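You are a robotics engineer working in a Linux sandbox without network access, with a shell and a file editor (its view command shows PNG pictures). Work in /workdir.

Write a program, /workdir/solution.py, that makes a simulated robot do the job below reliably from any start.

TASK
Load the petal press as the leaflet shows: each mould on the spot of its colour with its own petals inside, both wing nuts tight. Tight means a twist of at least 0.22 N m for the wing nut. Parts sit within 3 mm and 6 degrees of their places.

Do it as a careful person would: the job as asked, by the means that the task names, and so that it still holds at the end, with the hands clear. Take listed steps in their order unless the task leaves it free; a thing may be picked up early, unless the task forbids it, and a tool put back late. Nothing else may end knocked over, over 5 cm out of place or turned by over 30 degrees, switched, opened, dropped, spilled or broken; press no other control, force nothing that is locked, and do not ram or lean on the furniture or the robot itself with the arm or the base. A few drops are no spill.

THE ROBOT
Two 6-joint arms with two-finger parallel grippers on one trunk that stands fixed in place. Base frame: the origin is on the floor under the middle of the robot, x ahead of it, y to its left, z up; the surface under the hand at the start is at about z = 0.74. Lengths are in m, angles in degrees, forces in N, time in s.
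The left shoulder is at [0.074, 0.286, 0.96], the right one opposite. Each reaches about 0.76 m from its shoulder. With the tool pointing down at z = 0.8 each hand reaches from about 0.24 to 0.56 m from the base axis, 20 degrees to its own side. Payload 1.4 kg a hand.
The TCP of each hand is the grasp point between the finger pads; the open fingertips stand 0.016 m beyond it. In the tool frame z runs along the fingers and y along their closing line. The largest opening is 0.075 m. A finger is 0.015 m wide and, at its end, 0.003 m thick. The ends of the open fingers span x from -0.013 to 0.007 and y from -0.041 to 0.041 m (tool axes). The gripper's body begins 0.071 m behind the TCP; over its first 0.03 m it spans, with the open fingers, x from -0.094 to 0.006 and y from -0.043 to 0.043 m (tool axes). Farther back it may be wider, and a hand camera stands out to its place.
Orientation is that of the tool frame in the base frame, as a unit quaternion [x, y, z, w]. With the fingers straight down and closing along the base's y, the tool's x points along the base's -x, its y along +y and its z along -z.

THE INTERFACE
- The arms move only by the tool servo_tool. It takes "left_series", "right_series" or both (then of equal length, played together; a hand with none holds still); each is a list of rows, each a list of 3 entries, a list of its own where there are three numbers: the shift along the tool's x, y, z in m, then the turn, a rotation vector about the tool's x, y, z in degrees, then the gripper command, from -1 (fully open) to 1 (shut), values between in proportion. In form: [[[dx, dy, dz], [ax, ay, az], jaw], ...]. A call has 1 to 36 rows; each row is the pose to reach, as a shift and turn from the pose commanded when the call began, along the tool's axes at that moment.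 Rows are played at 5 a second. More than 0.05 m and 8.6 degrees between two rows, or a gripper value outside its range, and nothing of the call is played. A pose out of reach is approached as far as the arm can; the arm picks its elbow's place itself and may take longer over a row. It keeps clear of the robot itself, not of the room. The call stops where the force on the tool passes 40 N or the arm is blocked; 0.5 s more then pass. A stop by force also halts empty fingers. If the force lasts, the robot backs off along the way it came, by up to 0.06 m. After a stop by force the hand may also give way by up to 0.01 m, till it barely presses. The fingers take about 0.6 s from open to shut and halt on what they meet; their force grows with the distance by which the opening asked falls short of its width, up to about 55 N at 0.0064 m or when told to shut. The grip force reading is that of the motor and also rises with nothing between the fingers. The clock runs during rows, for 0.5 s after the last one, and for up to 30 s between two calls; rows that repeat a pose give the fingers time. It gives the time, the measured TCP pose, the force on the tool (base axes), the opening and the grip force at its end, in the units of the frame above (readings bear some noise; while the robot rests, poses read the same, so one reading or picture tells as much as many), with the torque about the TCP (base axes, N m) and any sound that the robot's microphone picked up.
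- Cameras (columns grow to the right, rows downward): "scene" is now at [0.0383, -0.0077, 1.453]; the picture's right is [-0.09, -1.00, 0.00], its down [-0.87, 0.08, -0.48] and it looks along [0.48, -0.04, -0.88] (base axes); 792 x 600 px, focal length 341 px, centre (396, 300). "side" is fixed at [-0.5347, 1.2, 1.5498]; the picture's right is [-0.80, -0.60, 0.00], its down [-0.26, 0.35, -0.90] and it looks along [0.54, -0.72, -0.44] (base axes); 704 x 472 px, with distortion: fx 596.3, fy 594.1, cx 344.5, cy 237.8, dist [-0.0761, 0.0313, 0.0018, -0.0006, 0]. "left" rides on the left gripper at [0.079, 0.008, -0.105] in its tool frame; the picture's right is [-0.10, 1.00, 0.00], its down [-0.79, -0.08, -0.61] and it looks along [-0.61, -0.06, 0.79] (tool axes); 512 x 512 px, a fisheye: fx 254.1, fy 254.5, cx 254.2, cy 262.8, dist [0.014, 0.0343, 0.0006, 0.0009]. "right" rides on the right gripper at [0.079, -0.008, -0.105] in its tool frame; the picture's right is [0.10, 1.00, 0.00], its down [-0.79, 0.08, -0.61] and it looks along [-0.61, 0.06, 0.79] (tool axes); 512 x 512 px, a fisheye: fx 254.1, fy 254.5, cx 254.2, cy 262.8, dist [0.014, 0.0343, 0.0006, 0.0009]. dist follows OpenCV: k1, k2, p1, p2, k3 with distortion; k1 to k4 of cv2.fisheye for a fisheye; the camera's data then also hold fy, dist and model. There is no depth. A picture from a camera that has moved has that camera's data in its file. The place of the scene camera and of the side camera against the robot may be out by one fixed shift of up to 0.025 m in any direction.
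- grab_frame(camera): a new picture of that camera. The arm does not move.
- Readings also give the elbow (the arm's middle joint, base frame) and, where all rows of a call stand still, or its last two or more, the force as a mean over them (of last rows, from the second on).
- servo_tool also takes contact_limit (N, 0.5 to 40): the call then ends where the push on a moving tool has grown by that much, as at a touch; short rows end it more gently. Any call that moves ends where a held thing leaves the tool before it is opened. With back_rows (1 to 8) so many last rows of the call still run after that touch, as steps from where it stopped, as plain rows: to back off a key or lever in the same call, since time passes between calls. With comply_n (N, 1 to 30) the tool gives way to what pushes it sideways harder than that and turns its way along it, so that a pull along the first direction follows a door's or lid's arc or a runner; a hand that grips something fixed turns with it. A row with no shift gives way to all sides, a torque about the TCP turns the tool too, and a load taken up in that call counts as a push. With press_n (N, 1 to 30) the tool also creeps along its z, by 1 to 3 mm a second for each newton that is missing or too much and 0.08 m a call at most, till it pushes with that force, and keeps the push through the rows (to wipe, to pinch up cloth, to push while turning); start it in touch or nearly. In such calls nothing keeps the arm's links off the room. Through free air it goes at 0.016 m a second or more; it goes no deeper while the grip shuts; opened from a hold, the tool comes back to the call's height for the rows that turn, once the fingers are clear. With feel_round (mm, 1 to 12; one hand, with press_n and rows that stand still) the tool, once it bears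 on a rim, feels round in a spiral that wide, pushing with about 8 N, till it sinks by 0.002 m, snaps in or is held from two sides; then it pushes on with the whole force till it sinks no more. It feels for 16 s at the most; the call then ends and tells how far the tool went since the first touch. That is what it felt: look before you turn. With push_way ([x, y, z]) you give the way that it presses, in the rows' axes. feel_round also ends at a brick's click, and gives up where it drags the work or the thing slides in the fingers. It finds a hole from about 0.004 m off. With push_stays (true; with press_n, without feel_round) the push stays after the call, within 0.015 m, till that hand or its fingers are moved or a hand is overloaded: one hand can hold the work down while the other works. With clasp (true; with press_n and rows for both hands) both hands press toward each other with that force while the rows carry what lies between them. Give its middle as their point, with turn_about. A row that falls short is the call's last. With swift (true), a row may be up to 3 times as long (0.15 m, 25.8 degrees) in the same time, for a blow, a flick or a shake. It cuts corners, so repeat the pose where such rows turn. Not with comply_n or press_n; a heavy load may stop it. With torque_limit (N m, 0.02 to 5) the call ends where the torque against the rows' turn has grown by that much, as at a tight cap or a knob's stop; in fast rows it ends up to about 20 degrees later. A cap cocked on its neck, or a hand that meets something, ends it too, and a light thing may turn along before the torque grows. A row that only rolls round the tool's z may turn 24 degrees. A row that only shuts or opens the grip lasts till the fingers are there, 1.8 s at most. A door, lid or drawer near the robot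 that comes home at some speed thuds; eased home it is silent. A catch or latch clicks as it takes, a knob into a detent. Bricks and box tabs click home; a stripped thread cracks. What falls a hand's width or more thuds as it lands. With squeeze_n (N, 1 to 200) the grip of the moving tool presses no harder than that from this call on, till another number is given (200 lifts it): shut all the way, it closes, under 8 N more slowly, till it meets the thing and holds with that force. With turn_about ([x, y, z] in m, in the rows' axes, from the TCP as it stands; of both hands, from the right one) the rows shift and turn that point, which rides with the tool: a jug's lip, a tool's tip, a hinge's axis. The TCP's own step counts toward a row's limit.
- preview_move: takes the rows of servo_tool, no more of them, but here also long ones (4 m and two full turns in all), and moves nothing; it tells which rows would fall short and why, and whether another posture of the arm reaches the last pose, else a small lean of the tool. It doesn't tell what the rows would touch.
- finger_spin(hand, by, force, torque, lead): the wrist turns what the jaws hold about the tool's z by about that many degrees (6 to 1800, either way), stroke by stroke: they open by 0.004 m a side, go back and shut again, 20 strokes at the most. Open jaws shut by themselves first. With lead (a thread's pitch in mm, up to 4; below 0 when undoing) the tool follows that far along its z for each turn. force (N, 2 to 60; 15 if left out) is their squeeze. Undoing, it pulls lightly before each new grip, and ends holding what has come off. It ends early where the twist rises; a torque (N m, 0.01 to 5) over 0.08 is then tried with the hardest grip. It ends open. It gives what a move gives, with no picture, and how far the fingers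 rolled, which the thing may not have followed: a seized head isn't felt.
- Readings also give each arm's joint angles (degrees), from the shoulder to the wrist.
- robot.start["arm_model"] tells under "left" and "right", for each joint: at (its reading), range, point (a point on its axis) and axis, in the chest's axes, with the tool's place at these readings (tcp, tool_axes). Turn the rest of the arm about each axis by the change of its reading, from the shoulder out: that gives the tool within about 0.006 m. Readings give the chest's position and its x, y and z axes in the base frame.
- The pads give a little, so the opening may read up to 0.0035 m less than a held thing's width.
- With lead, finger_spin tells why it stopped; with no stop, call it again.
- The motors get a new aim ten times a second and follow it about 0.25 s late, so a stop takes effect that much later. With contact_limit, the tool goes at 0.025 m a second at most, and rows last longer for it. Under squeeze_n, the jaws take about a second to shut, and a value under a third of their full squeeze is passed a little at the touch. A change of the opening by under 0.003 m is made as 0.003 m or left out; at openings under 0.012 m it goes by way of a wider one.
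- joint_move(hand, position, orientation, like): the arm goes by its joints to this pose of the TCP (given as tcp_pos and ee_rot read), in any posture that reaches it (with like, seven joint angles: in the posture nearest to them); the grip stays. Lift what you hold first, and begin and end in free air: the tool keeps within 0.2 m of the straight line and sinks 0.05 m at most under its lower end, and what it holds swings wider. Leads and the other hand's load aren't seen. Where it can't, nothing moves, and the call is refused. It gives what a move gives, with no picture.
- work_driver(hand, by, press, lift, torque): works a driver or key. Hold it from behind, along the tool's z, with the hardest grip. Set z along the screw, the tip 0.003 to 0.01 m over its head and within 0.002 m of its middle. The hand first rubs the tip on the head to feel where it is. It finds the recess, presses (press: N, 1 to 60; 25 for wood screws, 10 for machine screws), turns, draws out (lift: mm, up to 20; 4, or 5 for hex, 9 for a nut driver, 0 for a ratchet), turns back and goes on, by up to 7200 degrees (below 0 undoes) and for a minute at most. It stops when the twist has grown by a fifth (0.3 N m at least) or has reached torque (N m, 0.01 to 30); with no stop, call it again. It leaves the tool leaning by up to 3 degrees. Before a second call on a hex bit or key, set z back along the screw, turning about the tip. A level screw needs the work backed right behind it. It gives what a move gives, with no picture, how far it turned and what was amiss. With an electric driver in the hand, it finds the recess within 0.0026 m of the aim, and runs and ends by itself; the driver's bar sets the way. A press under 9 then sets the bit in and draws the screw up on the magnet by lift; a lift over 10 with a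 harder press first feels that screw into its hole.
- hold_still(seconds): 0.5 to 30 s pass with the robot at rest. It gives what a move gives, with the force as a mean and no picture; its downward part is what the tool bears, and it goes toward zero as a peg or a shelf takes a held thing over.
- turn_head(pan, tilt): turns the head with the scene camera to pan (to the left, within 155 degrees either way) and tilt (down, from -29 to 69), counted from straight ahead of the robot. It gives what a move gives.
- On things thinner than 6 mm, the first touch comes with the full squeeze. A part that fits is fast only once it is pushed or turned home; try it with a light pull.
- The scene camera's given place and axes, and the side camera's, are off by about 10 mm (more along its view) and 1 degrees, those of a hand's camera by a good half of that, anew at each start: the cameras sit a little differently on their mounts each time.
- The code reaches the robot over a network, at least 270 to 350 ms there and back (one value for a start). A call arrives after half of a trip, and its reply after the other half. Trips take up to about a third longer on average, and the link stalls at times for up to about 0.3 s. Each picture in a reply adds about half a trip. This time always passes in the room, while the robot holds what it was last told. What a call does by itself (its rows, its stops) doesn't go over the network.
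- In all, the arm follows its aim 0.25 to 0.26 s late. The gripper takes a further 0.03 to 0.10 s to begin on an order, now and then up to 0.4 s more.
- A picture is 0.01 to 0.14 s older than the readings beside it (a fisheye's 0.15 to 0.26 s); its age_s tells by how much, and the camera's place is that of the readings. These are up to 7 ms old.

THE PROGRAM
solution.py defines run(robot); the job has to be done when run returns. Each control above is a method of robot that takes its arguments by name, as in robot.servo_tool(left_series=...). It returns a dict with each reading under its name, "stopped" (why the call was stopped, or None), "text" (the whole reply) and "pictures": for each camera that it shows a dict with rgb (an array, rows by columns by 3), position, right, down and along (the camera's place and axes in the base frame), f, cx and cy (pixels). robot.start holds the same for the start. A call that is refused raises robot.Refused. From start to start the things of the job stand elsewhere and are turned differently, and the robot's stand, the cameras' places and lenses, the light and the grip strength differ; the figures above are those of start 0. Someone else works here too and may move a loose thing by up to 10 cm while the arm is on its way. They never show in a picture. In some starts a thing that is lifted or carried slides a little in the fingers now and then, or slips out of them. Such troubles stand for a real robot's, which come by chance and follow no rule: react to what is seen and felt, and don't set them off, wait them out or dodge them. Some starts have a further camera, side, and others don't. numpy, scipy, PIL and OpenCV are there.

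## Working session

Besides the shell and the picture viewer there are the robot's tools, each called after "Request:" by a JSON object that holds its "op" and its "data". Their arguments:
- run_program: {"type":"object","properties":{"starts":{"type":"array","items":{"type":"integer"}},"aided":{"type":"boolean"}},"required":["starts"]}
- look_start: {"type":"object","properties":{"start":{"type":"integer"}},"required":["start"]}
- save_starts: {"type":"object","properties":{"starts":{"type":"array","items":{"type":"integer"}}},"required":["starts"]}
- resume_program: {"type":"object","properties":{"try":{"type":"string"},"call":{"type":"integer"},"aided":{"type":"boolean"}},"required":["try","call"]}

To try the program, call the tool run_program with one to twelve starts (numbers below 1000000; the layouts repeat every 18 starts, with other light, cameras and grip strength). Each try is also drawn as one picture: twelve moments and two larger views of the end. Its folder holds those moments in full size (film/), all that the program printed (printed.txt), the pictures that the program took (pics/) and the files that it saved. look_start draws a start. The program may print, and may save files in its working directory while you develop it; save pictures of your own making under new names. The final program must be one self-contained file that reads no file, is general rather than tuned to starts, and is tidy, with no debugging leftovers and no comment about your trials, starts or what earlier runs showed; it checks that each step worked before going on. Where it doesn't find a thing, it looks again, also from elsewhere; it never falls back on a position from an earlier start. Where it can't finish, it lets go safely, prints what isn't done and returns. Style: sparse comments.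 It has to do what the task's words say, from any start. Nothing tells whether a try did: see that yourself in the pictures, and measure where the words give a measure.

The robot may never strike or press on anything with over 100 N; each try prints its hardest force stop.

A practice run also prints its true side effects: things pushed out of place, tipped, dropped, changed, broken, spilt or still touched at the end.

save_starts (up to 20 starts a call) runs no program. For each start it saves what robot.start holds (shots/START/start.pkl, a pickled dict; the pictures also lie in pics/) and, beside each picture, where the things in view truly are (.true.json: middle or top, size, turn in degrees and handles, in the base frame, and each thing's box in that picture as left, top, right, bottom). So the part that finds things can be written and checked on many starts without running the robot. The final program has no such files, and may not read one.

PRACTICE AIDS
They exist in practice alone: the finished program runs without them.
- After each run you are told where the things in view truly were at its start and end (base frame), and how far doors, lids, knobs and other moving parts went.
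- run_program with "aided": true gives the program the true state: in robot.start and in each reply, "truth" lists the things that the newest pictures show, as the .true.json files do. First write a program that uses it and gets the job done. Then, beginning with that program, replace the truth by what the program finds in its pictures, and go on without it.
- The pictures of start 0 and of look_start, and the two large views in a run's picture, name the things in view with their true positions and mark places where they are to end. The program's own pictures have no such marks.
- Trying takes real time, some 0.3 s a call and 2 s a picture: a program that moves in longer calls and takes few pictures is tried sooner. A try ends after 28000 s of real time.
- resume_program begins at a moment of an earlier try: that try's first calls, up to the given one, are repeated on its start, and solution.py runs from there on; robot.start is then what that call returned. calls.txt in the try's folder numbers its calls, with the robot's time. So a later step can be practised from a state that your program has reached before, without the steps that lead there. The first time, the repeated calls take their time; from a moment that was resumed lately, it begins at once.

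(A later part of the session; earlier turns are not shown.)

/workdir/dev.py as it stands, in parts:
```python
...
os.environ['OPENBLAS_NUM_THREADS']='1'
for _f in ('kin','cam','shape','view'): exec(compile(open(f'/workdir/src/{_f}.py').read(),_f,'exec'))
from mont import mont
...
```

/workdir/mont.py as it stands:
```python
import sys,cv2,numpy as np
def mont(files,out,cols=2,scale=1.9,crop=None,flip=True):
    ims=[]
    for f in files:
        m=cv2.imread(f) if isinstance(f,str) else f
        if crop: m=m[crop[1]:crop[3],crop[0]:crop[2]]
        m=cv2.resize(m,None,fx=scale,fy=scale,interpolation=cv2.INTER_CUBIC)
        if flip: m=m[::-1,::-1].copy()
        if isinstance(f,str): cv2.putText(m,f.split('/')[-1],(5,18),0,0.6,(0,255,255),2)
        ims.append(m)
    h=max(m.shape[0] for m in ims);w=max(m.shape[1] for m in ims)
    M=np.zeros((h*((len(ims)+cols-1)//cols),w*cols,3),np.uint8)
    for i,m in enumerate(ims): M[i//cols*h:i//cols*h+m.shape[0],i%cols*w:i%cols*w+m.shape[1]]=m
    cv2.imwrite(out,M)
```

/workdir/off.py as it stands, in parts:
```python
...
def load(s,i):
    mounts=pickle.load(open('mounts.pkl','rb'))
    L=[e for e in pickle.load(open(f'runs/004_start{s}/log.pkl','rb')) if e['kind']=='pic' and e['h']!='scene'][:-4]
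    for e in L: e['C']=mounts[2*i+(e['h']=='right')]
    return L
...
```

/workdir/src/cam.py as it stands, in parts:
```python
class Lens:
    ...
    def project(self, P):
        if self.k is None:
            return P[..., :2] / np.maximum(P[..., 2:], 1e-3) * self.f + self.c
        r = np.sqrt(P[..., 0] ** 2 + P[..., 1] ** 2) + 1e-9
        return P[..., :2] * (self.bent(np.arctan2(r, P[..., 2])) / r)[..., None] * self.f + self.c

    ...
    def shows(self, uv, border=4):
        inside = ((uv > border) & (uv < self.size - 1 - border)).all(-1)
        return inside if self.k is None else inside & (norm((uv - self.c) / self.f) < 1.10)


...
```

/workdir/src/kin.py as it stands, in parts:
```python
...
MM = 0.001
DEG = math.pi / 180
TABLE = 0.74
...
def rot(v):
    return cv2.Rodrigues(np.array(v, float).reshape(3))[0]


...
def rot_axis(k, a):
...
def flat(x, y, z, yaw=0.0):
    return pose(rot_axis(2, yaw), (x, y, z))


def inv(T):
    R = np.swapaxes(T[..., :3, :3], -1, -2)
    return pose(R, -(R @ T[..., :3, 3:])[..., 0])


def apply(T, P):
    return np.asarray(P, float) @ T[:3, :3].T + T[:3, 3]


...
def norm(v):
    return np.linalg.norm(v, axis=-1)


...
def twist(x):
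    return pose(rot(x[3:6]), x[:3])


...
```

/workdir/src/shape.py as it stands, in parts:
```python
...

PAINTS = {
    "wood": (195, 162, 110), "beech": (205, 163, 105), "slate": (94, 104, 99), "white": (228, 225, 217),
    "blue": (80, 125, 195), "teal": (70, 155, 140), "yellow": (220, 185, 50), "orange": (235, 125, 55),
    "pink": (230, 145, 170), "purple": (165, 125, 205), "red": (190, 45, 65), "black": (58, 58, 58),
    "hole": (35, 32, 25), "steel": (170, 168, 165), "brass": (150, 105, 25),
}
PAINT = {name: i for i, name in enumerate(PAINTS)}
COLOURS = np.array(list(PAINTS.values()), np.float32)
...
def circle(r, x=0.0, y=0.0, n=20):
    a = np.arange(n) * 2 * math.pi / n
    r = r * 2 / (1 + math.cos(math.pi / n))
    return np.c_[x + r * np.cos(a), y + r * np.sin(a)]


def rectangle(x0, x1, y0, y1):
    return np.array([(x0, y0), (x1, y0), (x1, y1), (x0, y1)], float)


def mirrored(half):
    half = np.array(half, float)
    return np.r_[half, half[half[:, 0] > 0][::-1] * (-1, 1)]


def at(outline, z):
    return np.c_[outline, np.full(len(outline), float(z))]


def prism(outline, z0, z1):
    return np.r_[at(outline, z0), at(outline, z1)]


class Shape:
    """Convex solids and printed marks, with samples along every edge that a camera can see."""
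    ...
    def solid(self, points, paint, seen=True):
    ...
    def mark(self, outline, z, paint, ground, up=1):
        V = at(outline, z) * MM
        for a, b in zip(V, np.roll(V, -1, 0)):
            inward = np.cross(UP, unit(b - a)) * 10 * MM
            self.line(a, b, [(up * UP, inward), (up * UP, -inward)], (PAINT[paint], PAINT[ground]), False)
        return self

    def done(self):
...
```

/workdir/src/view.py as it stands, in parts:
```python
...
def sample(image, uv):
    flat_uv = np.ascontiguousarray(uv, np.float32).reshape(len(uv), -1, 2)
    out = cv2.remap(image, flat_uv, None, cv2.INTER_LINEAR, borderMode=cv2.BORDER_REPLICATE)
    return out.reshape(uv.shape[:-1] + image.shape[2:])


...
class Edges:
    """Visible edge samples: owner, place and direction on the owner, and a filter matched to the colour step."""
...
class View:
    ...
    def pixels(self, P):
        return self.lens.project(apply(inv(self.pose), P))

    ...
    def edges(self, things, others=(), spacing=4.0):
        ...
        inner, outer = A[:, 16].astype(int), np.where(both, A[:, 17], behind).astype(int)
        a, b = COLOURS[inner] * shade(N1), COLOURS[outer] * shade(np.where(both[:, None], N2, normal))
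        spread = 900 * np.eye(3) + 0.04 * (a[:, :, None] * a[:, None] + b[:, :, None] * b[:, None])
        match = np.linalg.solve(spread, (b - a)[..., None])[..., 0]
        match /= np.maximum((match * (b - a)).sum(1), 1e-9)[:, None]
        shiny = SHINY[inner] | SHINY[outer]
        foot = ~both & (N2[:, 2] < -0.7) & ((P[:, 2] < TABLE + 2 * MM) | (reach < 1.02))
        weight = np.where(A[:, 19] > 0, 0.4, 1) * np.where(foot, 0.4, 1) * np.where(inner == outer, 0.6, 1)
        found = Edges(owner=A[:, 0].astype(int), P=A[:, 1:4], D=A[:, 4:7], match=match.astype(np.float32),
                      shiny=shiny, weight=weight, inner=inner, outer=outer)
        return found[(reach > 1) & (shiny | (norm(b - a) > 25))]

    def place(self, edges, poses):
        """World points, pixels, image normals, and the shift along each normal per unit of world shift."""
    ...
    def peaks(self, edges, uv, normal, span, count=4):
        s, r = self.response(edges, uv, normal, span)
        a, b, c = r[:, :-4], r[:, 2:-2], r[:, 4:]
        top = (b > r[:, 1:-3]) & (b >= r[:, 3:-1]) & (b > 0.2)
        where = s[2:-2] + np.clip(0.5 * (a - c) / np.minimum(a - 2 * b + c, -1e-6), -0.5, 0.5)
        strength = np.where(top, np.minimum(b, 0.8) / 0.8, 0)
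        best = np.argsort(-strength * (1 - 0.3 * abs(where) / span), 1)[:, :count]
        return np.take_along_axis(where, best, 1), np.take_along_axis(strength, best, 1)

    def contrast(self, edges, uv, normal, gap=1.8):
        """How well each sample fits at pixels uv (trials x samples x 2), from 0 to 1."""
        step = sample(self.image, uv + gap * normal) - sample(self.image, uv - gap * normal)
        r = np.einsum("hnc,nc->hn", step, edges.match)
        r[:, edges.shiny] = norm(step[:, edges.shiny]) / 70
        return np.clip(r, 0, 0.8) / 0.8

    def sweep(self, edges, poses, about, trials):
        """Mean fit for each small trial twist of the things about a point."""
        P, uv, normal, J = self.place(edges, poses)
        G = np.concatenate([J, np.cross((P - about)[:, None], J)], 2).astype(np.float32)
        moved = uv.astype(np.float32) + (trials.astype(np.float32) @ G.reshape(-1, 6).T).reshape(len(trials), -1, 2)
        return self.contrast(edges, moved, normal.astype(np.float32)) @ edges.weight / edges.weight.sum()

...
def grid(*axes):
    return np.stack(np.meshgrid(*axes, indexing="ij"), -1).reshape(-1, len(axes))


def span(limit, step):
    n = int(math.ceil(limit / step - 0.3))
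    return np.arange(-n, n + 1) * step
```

View /workdir/a.png

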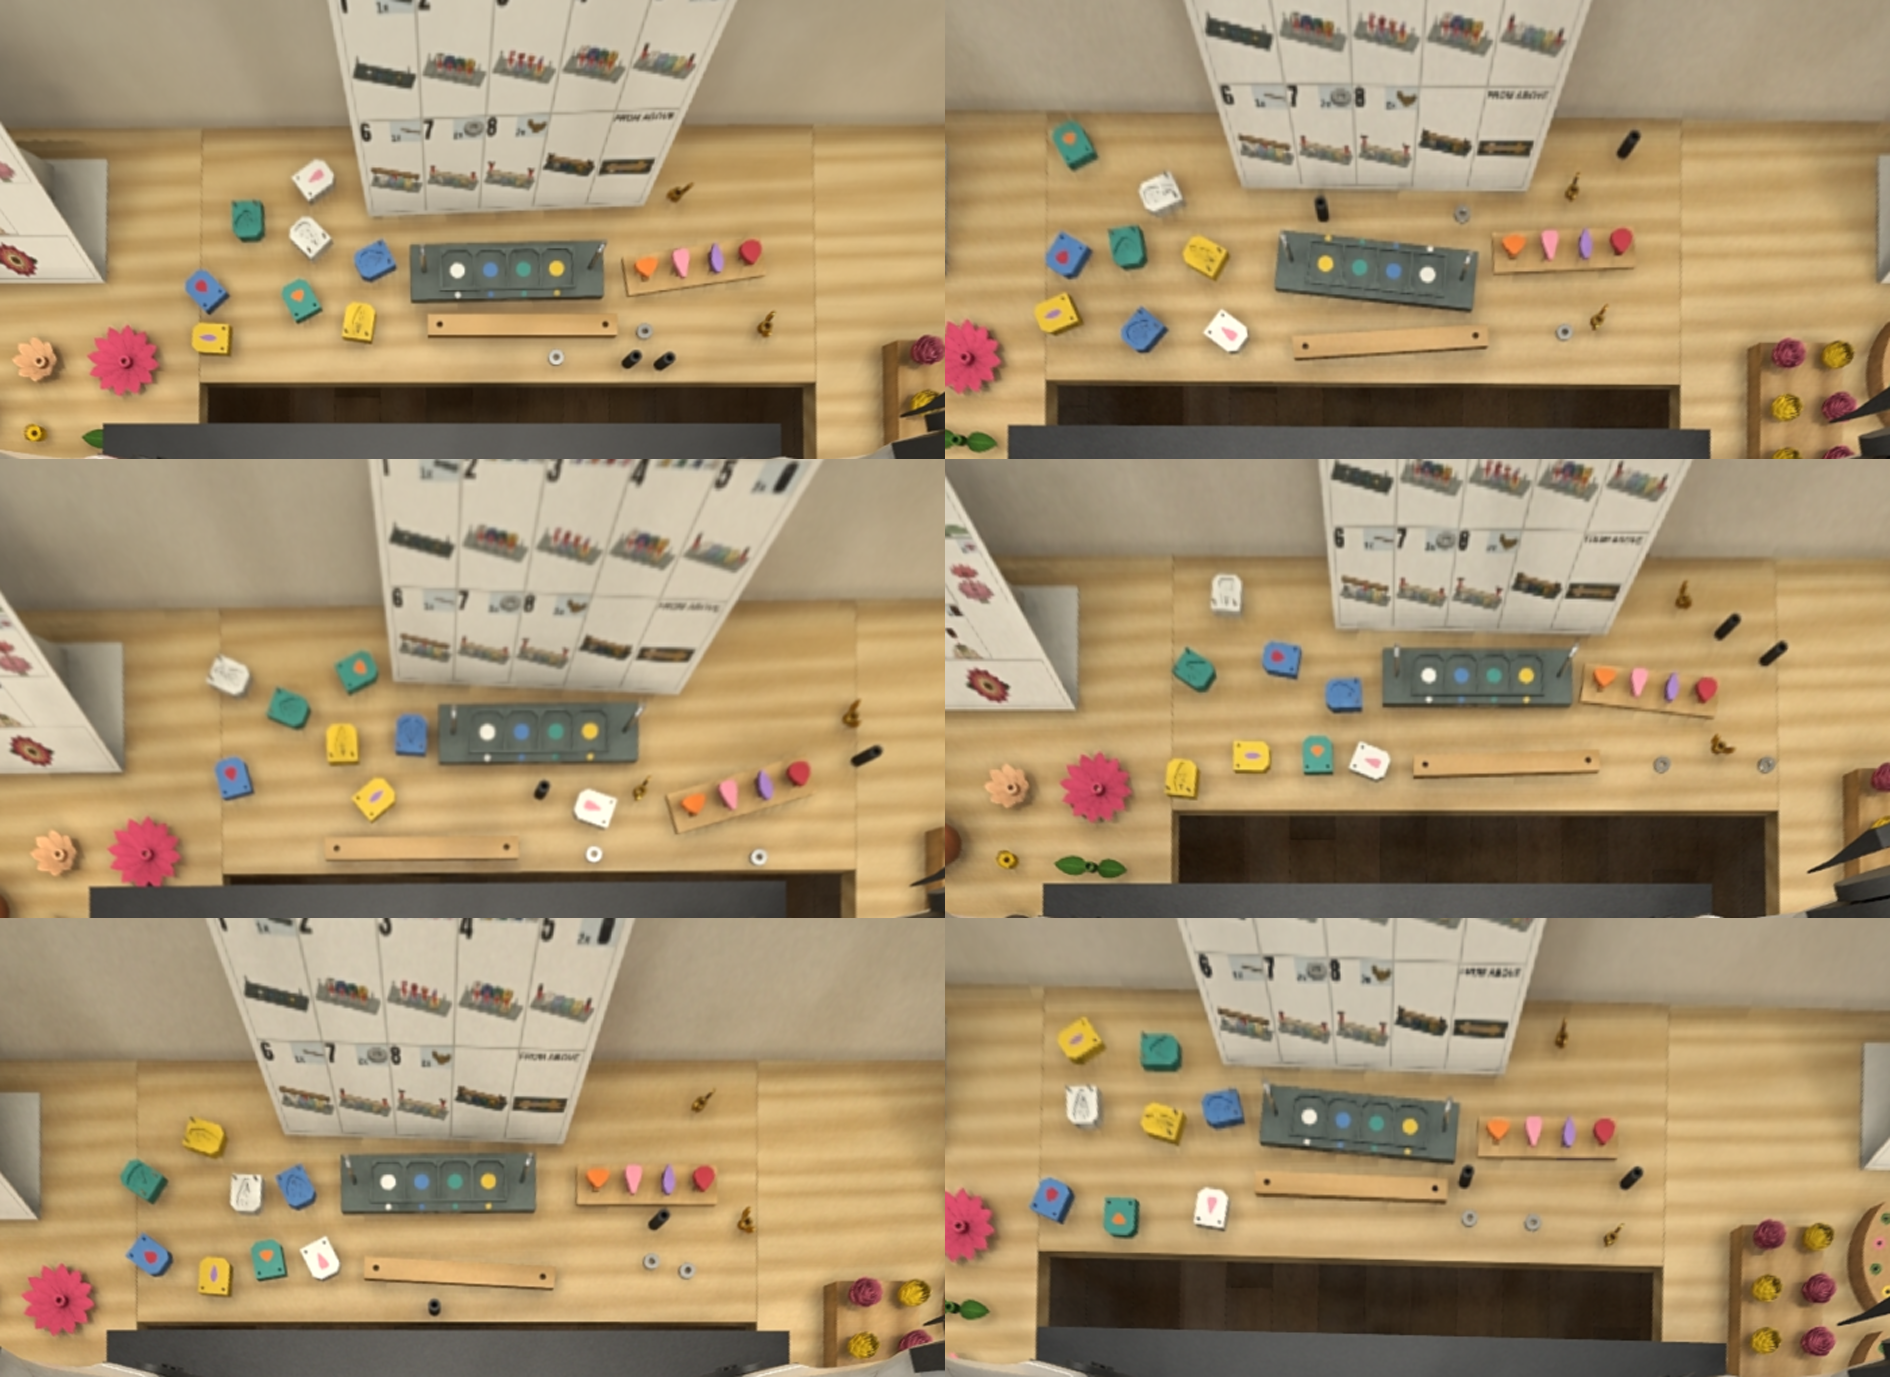

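```bash
cd /workdir && python - <<'E'
s=open('src/shape.py').read()
a=s.index('PAINTS = {');b=s.index('PAINT = {name')
s=s[:a]+'''PAINTS = {
    "wood": (195, 162, 110), "beech": (212, 168, 108), "slate": (94, 104, 97), "white": (242, 236, 218),
    "blue": (84, 122, 172), "teal": (74, 148, 126), "yellow": (232, 190, 62), "orange": (232, 122, 52),
    "pink": (243, 152, 162), "purple": (178, 136, 202), "red": (182, 58, 66), "black": (54, 53, 50),
    "hole": (35, 32, 25), "steel": (175, 170, 158), "brass": (145, 100, 28),
}
'''+s[b:]
open('src/shape.py','w').write(s)
s=open('src/view.py').read()
s=s.replace('''        found = Edges(owner''','''        light, dark = a.sum(1) ** 2, b.sum(1) ** 2
        found = Edges(glare=0.25 * (light - dark) / (light + dark) * ~shiny,
                      owner''')
s=s.replace("        strength = np.where(top,","        where -= edges.glare[:, None]\n        strength = np.where(top,")
open('src/view.py','w').write(s)
E
cat > src/parts.py <<'E'


# ---------------------------------------------------------------- the kit

PAIRS = {"white": "pink", "blue": "red", "teal": "orange", "yellow": "purple"}
PETALS = {
    "pink": mirrored([(2.7, -21), (6.8, -9.5), (10.6, 3.6), (12, 13.6), (9.3, 19.6), (4.5, 21)]),
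    "red": mirrored([(2.5, -17.5), (12, -6), (15.5, 4.5), (12.8, 12.5), (5, 17.5)]),
    "orange": mirrored([(2.2, -13.5), (11.5, -4), (17, 5.5), (14.8, 10.5), (6, 13.5)]),
    "purple": mirrored([(3, -21.5), (7, -13), (8.5, -3), (7.3, 6), (4.5, 14.5), (1, 21.5)]),
}
HOLLOW = {"pink": 0.0, "red": 1.5, "orange": 1.5, "purple": 0.5}
MOULD = mirrored([(22, -27), (22, 18), (13, 27)])
PLATE, RIB, PITCH, STUD, STUD_TOP = 15.4, 5.0, 49.6, 124.2, 84.0
HEIGHT = {"base": PLATE, "lower": 15.5, "petal": 7.0, "lid": 14.0, "sleeve": 34.0, "bar": 14.0, "washer": 6.0,
          "nut": 11.0}


def base_shape():
    s = Shape().solid(prism(rectangle(-145, 145, -41.9, 41.9), 0, PLATE), "slate")
    for k, colour in enumerate(PAIRS):
        x = PITCH * (k - 1.5)
        s.mark(circle(10.9, x, 0, 32), PLATE, colour, "slate").mark(circle(4, x, -37), PLATE, colour, "slate")
        for g in (1, -1):
            s.solid(prism([(x + g * 22.8, 27.7), (x + g * 14.5, 27.7), (x + g * 22.8, 19.4)], PLATE, PLATE + RIB),
                    "slate")
    for x in PITCH * np.arange(-2, 3):
        s.solid(prism(rectangle(x - 2, x + 2, -27.7, 27.7), PLATE, PLATE + RIB), "slate")
    for g in (1, -1):
        s.solid(prism(rectangle(-101.2, 101.2, g * 27.7, g * 31.6), PLATE, PLATE + RIB), "slate")
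        s.solid(prism(circle(3.55, g * STUD, 0, 16), PLATE, STUD_TOP), "steel")
    return s.done()


def lower_shape(colour):
    s = Shape().solid(prism(MOULD, 0, HEIGHT["lower"]), colour)
    for x in (15.5, -15.5):
        s.solid(np.r_[prism(circle(2, x, -19.5, 10), HEIGHT["lower"], 24.2), at(circle(0.6, x, -19.5, 10), 26.4)],
                "steel")
    return s.done()


def lid_shape(colour):
    top, petal = HEIGHT["lid"], PAIRS[colour]
    s = Shape().solid(prism(MOULD, 0, top), colour)
    s.mark(0.6 * (PETALS[petal] + (0, HOLLOW[petal] + 5)), top, petal, colour)
    for x in (15.5, -15.5):
        s.mark(circle(2.4, x, -19.5, 12), top, "hole", colour)
    return s.done()


def petal_shape(colour):
    return Shape().solid(prism(PETALS[colour], 0, HEIGHT["petal"]), colour).done()


def ring_shape(radius, height, paint, bore=4.85):
    return Shape().solid(prism(circle(radius), 0, height), paint).mark(circle(bore), height, "hole", paint)


def bar_shape():
    s = Shape().solid(prism(rectangle(-142.2, 142.2, -16, 16), 0, HEIGHT["bar"]), "beech")
    for x in (STUD, -STUD):
        s.mark(circle(4.85, x), HEIGHT["bar"], "hole", "beech")
    return s.done()


def nut_shape():
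    s = ring_shape(8, HEIGHT["nut"], "brass", 4.6)
    wing = [(7.5, 2), (17, 8), (20, 13), (19.5, 18), (16.5, 20), (13, 18), (7.5, 11)]
    for g in (1, -1):
        s.solid([(g * x, y, z) for x, z in wing for y in (-1.8, 1.8)], "brass")
    return s.done()


def board_shape():
    s = Shape().solid(prism(rectangle(-104, 104, -27, 27), 0, 6), "beech")
    for x in (-78, -26, 26, 78):
        s.solid(prism(rectangle(x - 5, x + 5, -10, 10), 6, 16), "beech", False)
    return s.done()


TIP, FRONT, BACK = 16.0, 6.0, -7.9


def finger_section(depth, side, grow=0.0, count=2):
    inner = np.interp(depth, (0, 26.8, 60, 85), (-0.5, 0.65, 2.8, 2.8)) - grow
    outer = np.interp(depth, (0, 26.8, 60, 85), (1.56, 6.5, 20.4, 34)) + grow
    return [(x, side * y, TIP - depth + grow * (depth == 0)) for y in (inner, outer)
            for x in np.linspace(FRONT + grow, BACK - 0.9 * depth - grow, count)]


def finger_shape(side, grow=0.0):
    s = Shape()
    for a, b in ((0, 26.8), (26.8, 60), (60, 85)):
        s.solid(finger_section(a, side, grow) + finger_section(b, side, grow), "black", b < 85 and not grow)
    r = s.done().rows
    inner, front = (r[:, 7] * side < -0.9) | (r[:, 13] * side < -0.9), r[:, 0] > (FRONT - 0.1) * MM
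    keep = (front & ~inner & (r[:, 2] > (TIP - 52) * MM)) | (~front & inner & (r[:, 2] > (TIP - 40) * MM))
    s.rows, s.rank = r[keep], s.rank[keep]
    return s


def palm_shape():
    s = Shape().solid(prism(rectangle(-94, 10, -55, 55), -110, -60), "black", False)
    return s.solid(prism(circle(36, -44, 0, 12), -230, -100), "black", False).done()
E
cat > src/world.py <<'E'


# ---------------------------------------------------------------- what is where: one Kalman filter

def lever(link, start, end):
    link = link.copy()
    link[:3] += np.cross(link[3:].T, end - start).T
    return link


def sigmas(xy, z, tilt, yaw):
    return np.array([xy * MM, xy * MM, z * MM, tilt * DEG, tilt * DEG, yaw * DEG])


class Body:
    """A rigid thing whose pose is estimated against its parent: the room, the press or a hand."""

    def __init__(self, world, name, kind=None, shape=None, paint=None):
        self.world, self.name, self.kind, self.shape, self.paint = world, name, kind, shape, paint
        self.at = world.claim(self, 6)
        self.parent, self.local = None, np.eye(4)
        self.known = self.sure = False
        self.seen, self.support = 0, 0.0

    def put(self, T, sigma, parent=None):
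        self.local = T if parent is None else inv(parent.pose()) @ T
        self.parent, self.known = parent, True
        self.world.reset(self.at, sigma)

    def pose(self, x=None):
        T = self.local if x is None else self.local @ twist(x[self.at])
        return T if self.parent is None else self.parent.pose(x) @ T

    def link(self):
        T = self.pose()
        if self.parent is None:
            L = np.zeros((6, len(self.world.P)))
        else:
            L = lever(self.parent.link(), self.parent.pose()[:3, 3], T[:3, 3])
        L[:3, self.at[:3]] = L[3:, self.at[3:]] = T[:3, :3]
        return L

    def absorb(self, x):
        self.local = self.local @ twist(x[self.at])

    def missed(self):
        return self.seen >= 12 and self.support < 0.42


class World:
    NOISE = 3.0

    def __init__(self):
        self.nodes, self.P = [], np.zeros((0, 0))

    def claim(self, node, size):
        self.nodes.append(node)
        self.P = np.pad(self.P, (0, size))
        index = np.arange(len(self.P) - size, len(self.P))
        self.reset(index, 1e-5)
        return index

    def reset(self, index, sigma):
        self.fade(index, 0.0, sigma)

    def fade(self, index, keep, sigma):
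        self.P[index] *= keep
        self.P[:, index] *= keep
        self.P[index, index] += (1 - keep ** 2) * np.square(sigma)

    def loosen(self, index, sigma):
        self.P[index, index] += np.square(sigma)

    def absorb(self, x, P):
        for node in self.nodes:
            node.absorb(x)
        self.P = (P + P.T) / 2


class Match:
    """Brings the modelled edges onto one picture; x is the correction of the world found so far."""

    def __init__(self, world, view, camera, bodies, screens=()):
        self.world, self.view, self.camera, self.bodies, self.screens = world, view, camera, bodies, screens
        self.x = np.zeros(len(world.P))
        self.P = world.P.copy()

    def model(self, x, bodies):
        return self.camera.pose(x), [b.pose(x) for b in bodies]

    def edges(self, bodies, spacing):
        self.view.pose = self.camera.pose(self.x)
        others = [(b.shape, b.pose(self.x)) for b in self.bodies if b not in bodies]
        others += [(shape, node.pose(self.x)) for shape, node in self.screens if node not in bodies]
        return self.view.edges([(b.shape, b.pose(self.x)) for b in bodies], others, spacing)

    def search(self, bodies, spacing, least=1.2, rounds=4):
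        """Tries a grid along the most uncertain directions, as long as these shift the edges by pixels."""
        for _ in range(rounds):
            edges = self.edges(bodies, spacing)
            if len(edges) < 8:
                return
            plain = (edges.inner != edges.outer) & ~edges.shiny
            edges = edges[plain] if plain.sum() > 40 else edges
            edges = edges[::len(edges) // 160 + 1]
            eye, poses = self.model(self.x, bodies)
            P, uv, normal, J = self.view.place(edges, poses)
            eye, own = eye[:3, 3], self.camera.link()
            links = np.array([lever(b.link(), T[:3, 3], eye) - own for b, T in zip(bodies, poses)])
            G = (np.concatenate([J, np.cross((P - eye)[:, None], J)], 2) @ links[edges.owner]).reshape(-1, len(self.x))
            root = np.linalg.cholesky(self.P)
            M = G @ root
            size, way = np.linalg.eigh(M.T @ M / len(edges))
            size, way = np.sqrt(size[-3:]), root @ way[:, -3:]
            if size[-1] < least:
                return
            step = max(1.5, (np.prod(6.5 * size + 2) / 2500) ** (1 / 3))
            trials = grid(*[span(3.2, step / s) for s in size])
            moved = (uv + (trials @ (G @ way).T).reshape(len(trials), -1, 2)).astype(np.float32)
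            fits = self.view.contrast(edges, moved, normal.astype(np.float32), max(1.8, 0.9 * step))
            score = fits @ edges.weight / edges.weight.sum() - 0.006 * (trials ** 2).sum(1)
            self.x = self.x + way @ trials[score.argmax()]
            self.P = self.P - way * (size ** 2 / (size ** 2 + (0.65 * step) ** 2)) @ way.T

    def fit(self, bodies, spacing=4.0, windows=(3, 2, 1.4, 1, 0.8, 0.7)):
        """Returns the share of the edge samples that the picture confirms."""
        edges = self.edges(bodies, spacing)
        for b in bodies:
            b.seen, b.support = 0, 0.0
        if len(edges) < 6:
            return 0.0
        links = [node.link() for node in (self.camera, *bodies)]
        self.x, H, good = self.view.fit(edges, lambda x: self.model(x, bodies), links,
                                        np.linalg.inv(self.world.P) * World.NOISE, self.x, windows)
        self.P = np.linalg.inv(H) * World.NOISE
        for i in np.unique(edges.owner):
            mine = edges.owner == i
            bodies[i].seen, bodies[i].support = mine.sum(), np.average(good[mine], weights=edges.weight[mine])
        return np.average(good, weights=edges.weight)
E
cat > src/find.py <<'E'


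# ---------------------------------------------------------------- finding parts anywhere on the table

CELL = 2 * MM
CORNER = np.array([0.12, -0.78])
CELLS = (330, 730)


def cell_of(P):
    index = np.clip(np.rint((P[..., :2] - CORNER) / CELL).astype(int), 0, np.array(CELLS) - 1)
    return index[..., 0], index[..., 1]


def hue(colour):
    c = np.log(np.asarray(colour, np.float32) + 8)
    return c[..., 0] - c[..., 1], c[..., 1] - c[..., 2], c[..., 0] * 0.4 + c[..., 1] * 0.6


def disc(radius):
    return cv2.getStructuringElement(cv2.MORPH_ELLIPSE, (2 * round(radius / CELL) + 1,) * 2)


def distance_from(mask):
    return cv2.distanceTransform((~mask).astype(np.uint8), cv2.DIST_L2, 5) * CELL


def probes(body):
    """Groups of (points on the part in mm, paint, weight) that tell it from its surroundings; the first is central."""
    centre, paint = np.zeros((1, 2)), body.paint
    rim = np.r_[MOULD, (MOULD + np.roll(MOULD, 1, 0)) / 2]
    if body.kind == "base":
        spots = [(centre + (PITCH * (k - 1.5), 0), colour, 0.2) for k, colour in enumerate(PAIRS)]
        return [(centre, paint, 0.0), (grid((-136, -110, -50, 0, 50, 110, 136), (-35, 35)), paint, 1), *spots]
    if body.kind == "bar":
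        return [(centre + (STUD, 0), "hole", 0.5), (centre - (STUD, 0), "hole", 0.5),
                (grid((-136, -110, -70, -25, 25, 70, 110, 136), (-8, 8)), "wood", 1)]
    if body.kind == "lid":
        return [(centre, PAIRS[paint], 0.3), (rim * 0.75, paint, 1), (rim * 1.4, paint, -0.7)]
    if body.kind == "lower":
        return [(centre, paint, 0.1), (rim * 0.75, paint, 1), (rim * 1.4, paint, -0.7),
                (circle(4, 0, 3, 4), PAIRS[paint], -1)]
    if body.kind == "petal":
        return [(centre, paint, 0.1), (PETALS[paint] * 0.8, paint, 1), (PETALS[paint] * 1.5, paint, -0.7)]
    inside, outside = {"sleeve": (5, 27), "washer": (8, 19), "nut": (6, 27)}[body.kind]
    return [(centre, paint, 0.0), (circle(inside, n=8), paint, 1), (circle(outside, n=12), paint, -1),
            (circle(outside, n=12), "wood", 0.3)]


class Top:
    """A picture laid flat on the table."""
    LEVEL = TABLE + 12 * MM

    def __init__(self, view):
        self.view, self.eye, self.maps = view, view.pose[:3, 3].copy(), {}
        P = at(grid(*map(np.arange, CELLS)) * CELL + CORNER, self.LEVEL).reshape(*CELLS, 3)
        uv = view.lens.project(apply(inv(view.pose), P).astype(np.float32))
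        self.shown = view.lens.shows(uv)
        self.hue = hue(sample(view.image, uv))

    def like(self, paint):
        if paint not in self.maps:
            if paint == "hole":
                light = self.hue[2]
                value = np.clip((cv2.morphologyEx(light, cv2.MORPH_CLOSE, disc(8 * MM)) - light) / 0.9, 0, 1)
            else:
                wanted, wood = hue(PAINTS[paint]), hue(PAINTS["wood"])
                apart = math.hypot(wanted[0] - wood[0], wanted[1] - wood[1])
                off = np.hypot(self.hue[0] - wanted[0], self.hue[1] - wanted[1]) / max(0.16, 0.42 * apart)
                dim = (self.hue[2] - wanted[2]) / (0.75 if paint in ("black", "brass") else 0.55)
                value = 1 / (1 + np.square(np.square(off)) + np.square(np.square(dim)))
            self.maps[paint] = (value * self.shown).astype(np.float32)
        return self.maps[paint]

    def moved(self, P, z):
        """Points slid along their lines of sight to a height."""
        return self.eye + (P - self.eye) * (z - self.eye[2]) / (P[..., 2:] - self.eye[2])

    def covered(self, things):
        mask = np.zeros(CELLS, np.uint8)
        for shape, T in things:
            for _, corners, _ in shape.solids:
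                outline = np.stack(cell_of(self.moved(apply(T, corners), self.LEVEL))[::-1], -1)
                cv2.fillConvexPoly(mask, cv2.convexHull(outline.astype(np.int32)), 1)
        return mask > 0

    def guesses(self, body, area, count):
        groups = probes(body)
        first = cv2.blur(self.like(groups[0][1]), (1, 1) if body.kind == "bar" else (7, 7)) * area
        if body.kind == "bar":
            first *= first >= cv2.dilate(first, disc(10 * MM))
        else:
            first[1::2] = first[:, 1::2] = 0
        seeds = np.argwhere(first > 0.25)
        turns = {"base": 120, "bar": 360, "lid": 12, "lower": 12, "petal": 24}.get(body.kind, 1)
        yaws = np.arange(turns) * 2 * math.pi / turns
        R = rot_axis(2, yaws)[:, :2, :2]
        pad = 140
        flat_seeds = (seeds + pad) @ (CELLS[1] + 2 * pad, 1)
        score = np.zeros((len(seeds), turns), np.float32)
        for points, paint, weight in groups:
            like = np.pad(self.like(paint), pad).ravel()
            for p in (points - groups[0][0]) * MM / CELL:
                offset = np.rint(R @ p).astype(int) @ (CELLS[1] + 2 * pad, 1)
                score += weight / len(points) * like[flat_seeds[:, None] + offset]
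        found = []
        while len(found) < count and score.size and score.max() > 0.25:
            i, k = np.unravel_index(score.argmax(), score.shape)
            xy = seeds[i] * CELL + CORNER - R[k] @ groups[0][0][0] * MM
            found.append((score[i, k] / sum(max(g[2], 0) for g in groups), np.r_[xy, self.LEVEL], yaws[k]))
            score[norm(seeds - seeds[i]) * CELL < 24 * MM] = 0
        return [f for f in found if f[0] > found[0][0] - 0.3]

    def find(self, body, area, others, floors=(TABLE,)):
        """The best match of a part as (score, pose)."""
        best = (0.0, None)
        for colour, P, yaw in self.guesses(body, area & ~self.covered(others), 4):
            for floor in floors:
                x, y, _ = self.moved(P, floor + HEIGHT[body.kind] * MM * (0.5 if body.kind == "sleeve" else 0.8))
                fit, T = best_turn(self.view, body, flat(x, y, floor, yaw), others)
                best = max(best, (0.7 * fit + 0.3 * colour, T), key=lambda b: b[0])
        return best


def snap(view, shape, T, others, reach, swing):
    """Slides and turns a level part until its edges meet the picture's."""
    pixel = norm(view.pose[:3, 3] - T[:3, 3]) / view.lens.f[0]
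    score = 0.0
    for step in (max(1.6 * pixel, reach / 4), 0.6 * pixel):
        edges = view.edges([(shape, T)], others, np.clip(shape.radius / pixel / 9, 1, 10))
        if len(edges) < 10:
            return 0.0, T
        turn = max(step / shape.radius, swing / 4)
        trials = grid(span(reach, step), span(reach, step), [0], [0], [0], span(swing, turn))
        fits = view.sweep(edges, [T], T[:3, 3], trials, max(1.2, 0.9 * step / pixel))
        score, x = fits.max(), trials[fits.argmax()]
        T = pose(rot(x[3:]) @ T[:3, :3], T[:3, 3] + x[:3])
        reach, swing = step, min(swing, turn)
    return score, T


def best_turn(view, body, T, others):
    turns, swing = {"base": (1, 3), "bar": (1, 1.5), "lid": (8, 22), "lower": (8, 22), "petal": (6, 25),
                    "nut": (6, 15)}.get(body.kind, (1, 0))
    period = math.pi if body.kind == "nut" else 2 * math.pi
    return max((snap(view, body.shape, T @ flat(0, 0, 0, period * k / turns), others, 7 * MM, swing * DEG)
                for k in range(turns)), key=lambda s: s[0])
E
sed -i 's/def sweep(self, edges, poses, about, trials):/def sweep(self, edges, poses, about, trials, gap=1.8):/; s/return self.contrast(edges, moved, normal.astype(np.float32)) @/return self.contrast(edges, moved, normal.astype(np.float32), gap) @/' src/view.py
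sed -i "s/for _f in ('kin','cam','shape','view')/for _f in [f for f in('kin','cam','shape','view','parts','world','find','arm','bench','plan','job') if os.path.exists(f'\/workdir\/src\/{f}.py')]/" dev.py
cat src/probe3.py; python - <<'E'
import pickle
L=pickle.load(open('/workdir/runs/004_start0/log.pkl','rb'));print(L[3]['r']['text'])
E
```

```text
import time, pickle, os
LOG=[]
def run(robot):
    r=robot.start
    ch={'left':Chain(1),'right':Chain(-1)}
    cmd={}
    rng=np.random.default_rng(int(r['left_tcp_pos'][0]*1e4))
    def play(h,qs,tag):
        rows=[]
        for q in qs:
            x=untwist(inv(cmd[h])@ch[h].fk(q));rows.append([x[:3].tolist(),np.degrees(x[3:]).tolist(),-1])
        r=robot.servo_tool(**{h+'_series':rows})
        cmd[h]=ch[h].fk(qs[-1])
        LOG.append(dict(kind='move',h=h,q=qs[-1],r=r,n=len(rows),tag=tag))
    for h in ch:
        T=ch[h].fk(np.radians([75*ch[h].side,-5,110,75,0,0]))
        if h=='right': T=pose(rot_axis(2,0.3)@rot_axis(1,-0.15)@DOWN,(0.40,-0.1,0.88))
        r=robot.joint_move(hand=h,position=T[:3,3].tolist(),orientation=Rotation.from_matrix(T[:3,:3]).as_quat().tolist())
        cmd[h]=T
    q0=ch[h].ik(T)[0]
    f=np.radians([0.22,0.7,-0.55,0.65,0.55,0.42])
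    for a in list(np.arange(0.1,2.05,0.1))+list(np.arange(1.9,-1.05,-0.1)):
        play(h,[q0+a*DEG*np.sign(f)],'ramp')
    for k in range(10):
        for tag in 'ABCDEF':
            q=q0+rng.uniform(-1,1,6)*DEG
            if tag=='A': s=[a*(-1)**i for i,a in enumerate(np.linspace(2,0,8))]
            if tag=='B': s=[a*(-1)**i for i,a in enumerate(np.linspace(2.2,0.8,16))]+[0]
            if tag=='C': s=[a*(-1)**(i//2) for i,a in enumerate(np.linspace(1.6,0.7,16))]+[0]
            if tag=='D': s=[a*(-1)**i for i,a in enumerate(np.linspace(3,1,10))]+[0]
            if tag=='E': s=[-3,-3,-1,1,0]
            if tag=='F': s=[-3,-3,-1,-0.3,0.2,0.6,0.85,1,1,0]
            play(h,[q+a*f for a in s],tag)
    pickle.dump(LOG,open('log.pkl','wb'))
t: 9.1
left_tcp_pos: [0.2949, 0.2015, 0.9298]
left_ee_rot: [0.002, 1.0, 0.0, -0.004]
left_wrist_force: [-5.2, 1.6, -1.4]
left_moment: [-0.09, 0.08, -0.04]
left_width: 0.075
left_grip_force: 0.1
left_joint angles: [19.4, 6.7, 0.0, 109.0, 64.7, 89.8, 19.2]
left_elbow: [0.1081, 0.283, 1.2221]
right_tcp_pos: [0.1125, -0.4998, 0.9772]
right_ee_rot: [0.611, 0.791, -0.001, -0.005]
right_wrist_force: [1.3, -3.3, 1.6]
right_moment: [0.02, 0.11, -0.04]
right_width: 0.075
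right_grip_force: 0.0
right_joint angles: [-74.9, -4.3, 0.0, 109.4, 75.3, 90.5, 0.4]
right_elbow: [0.0601, -0.3, 1.2232]
left joints allow a turn about the tool's z of: [140.0, -100.0]
chest position: [-0.0, 0.0001, 0.96]
chest axes: [[1.0, 0.0, 0.0], [0.0, 1.0, 0.0], [0.0, 0.0, 1.0]]
head pan, tilt: [0.0, 58.0]
```

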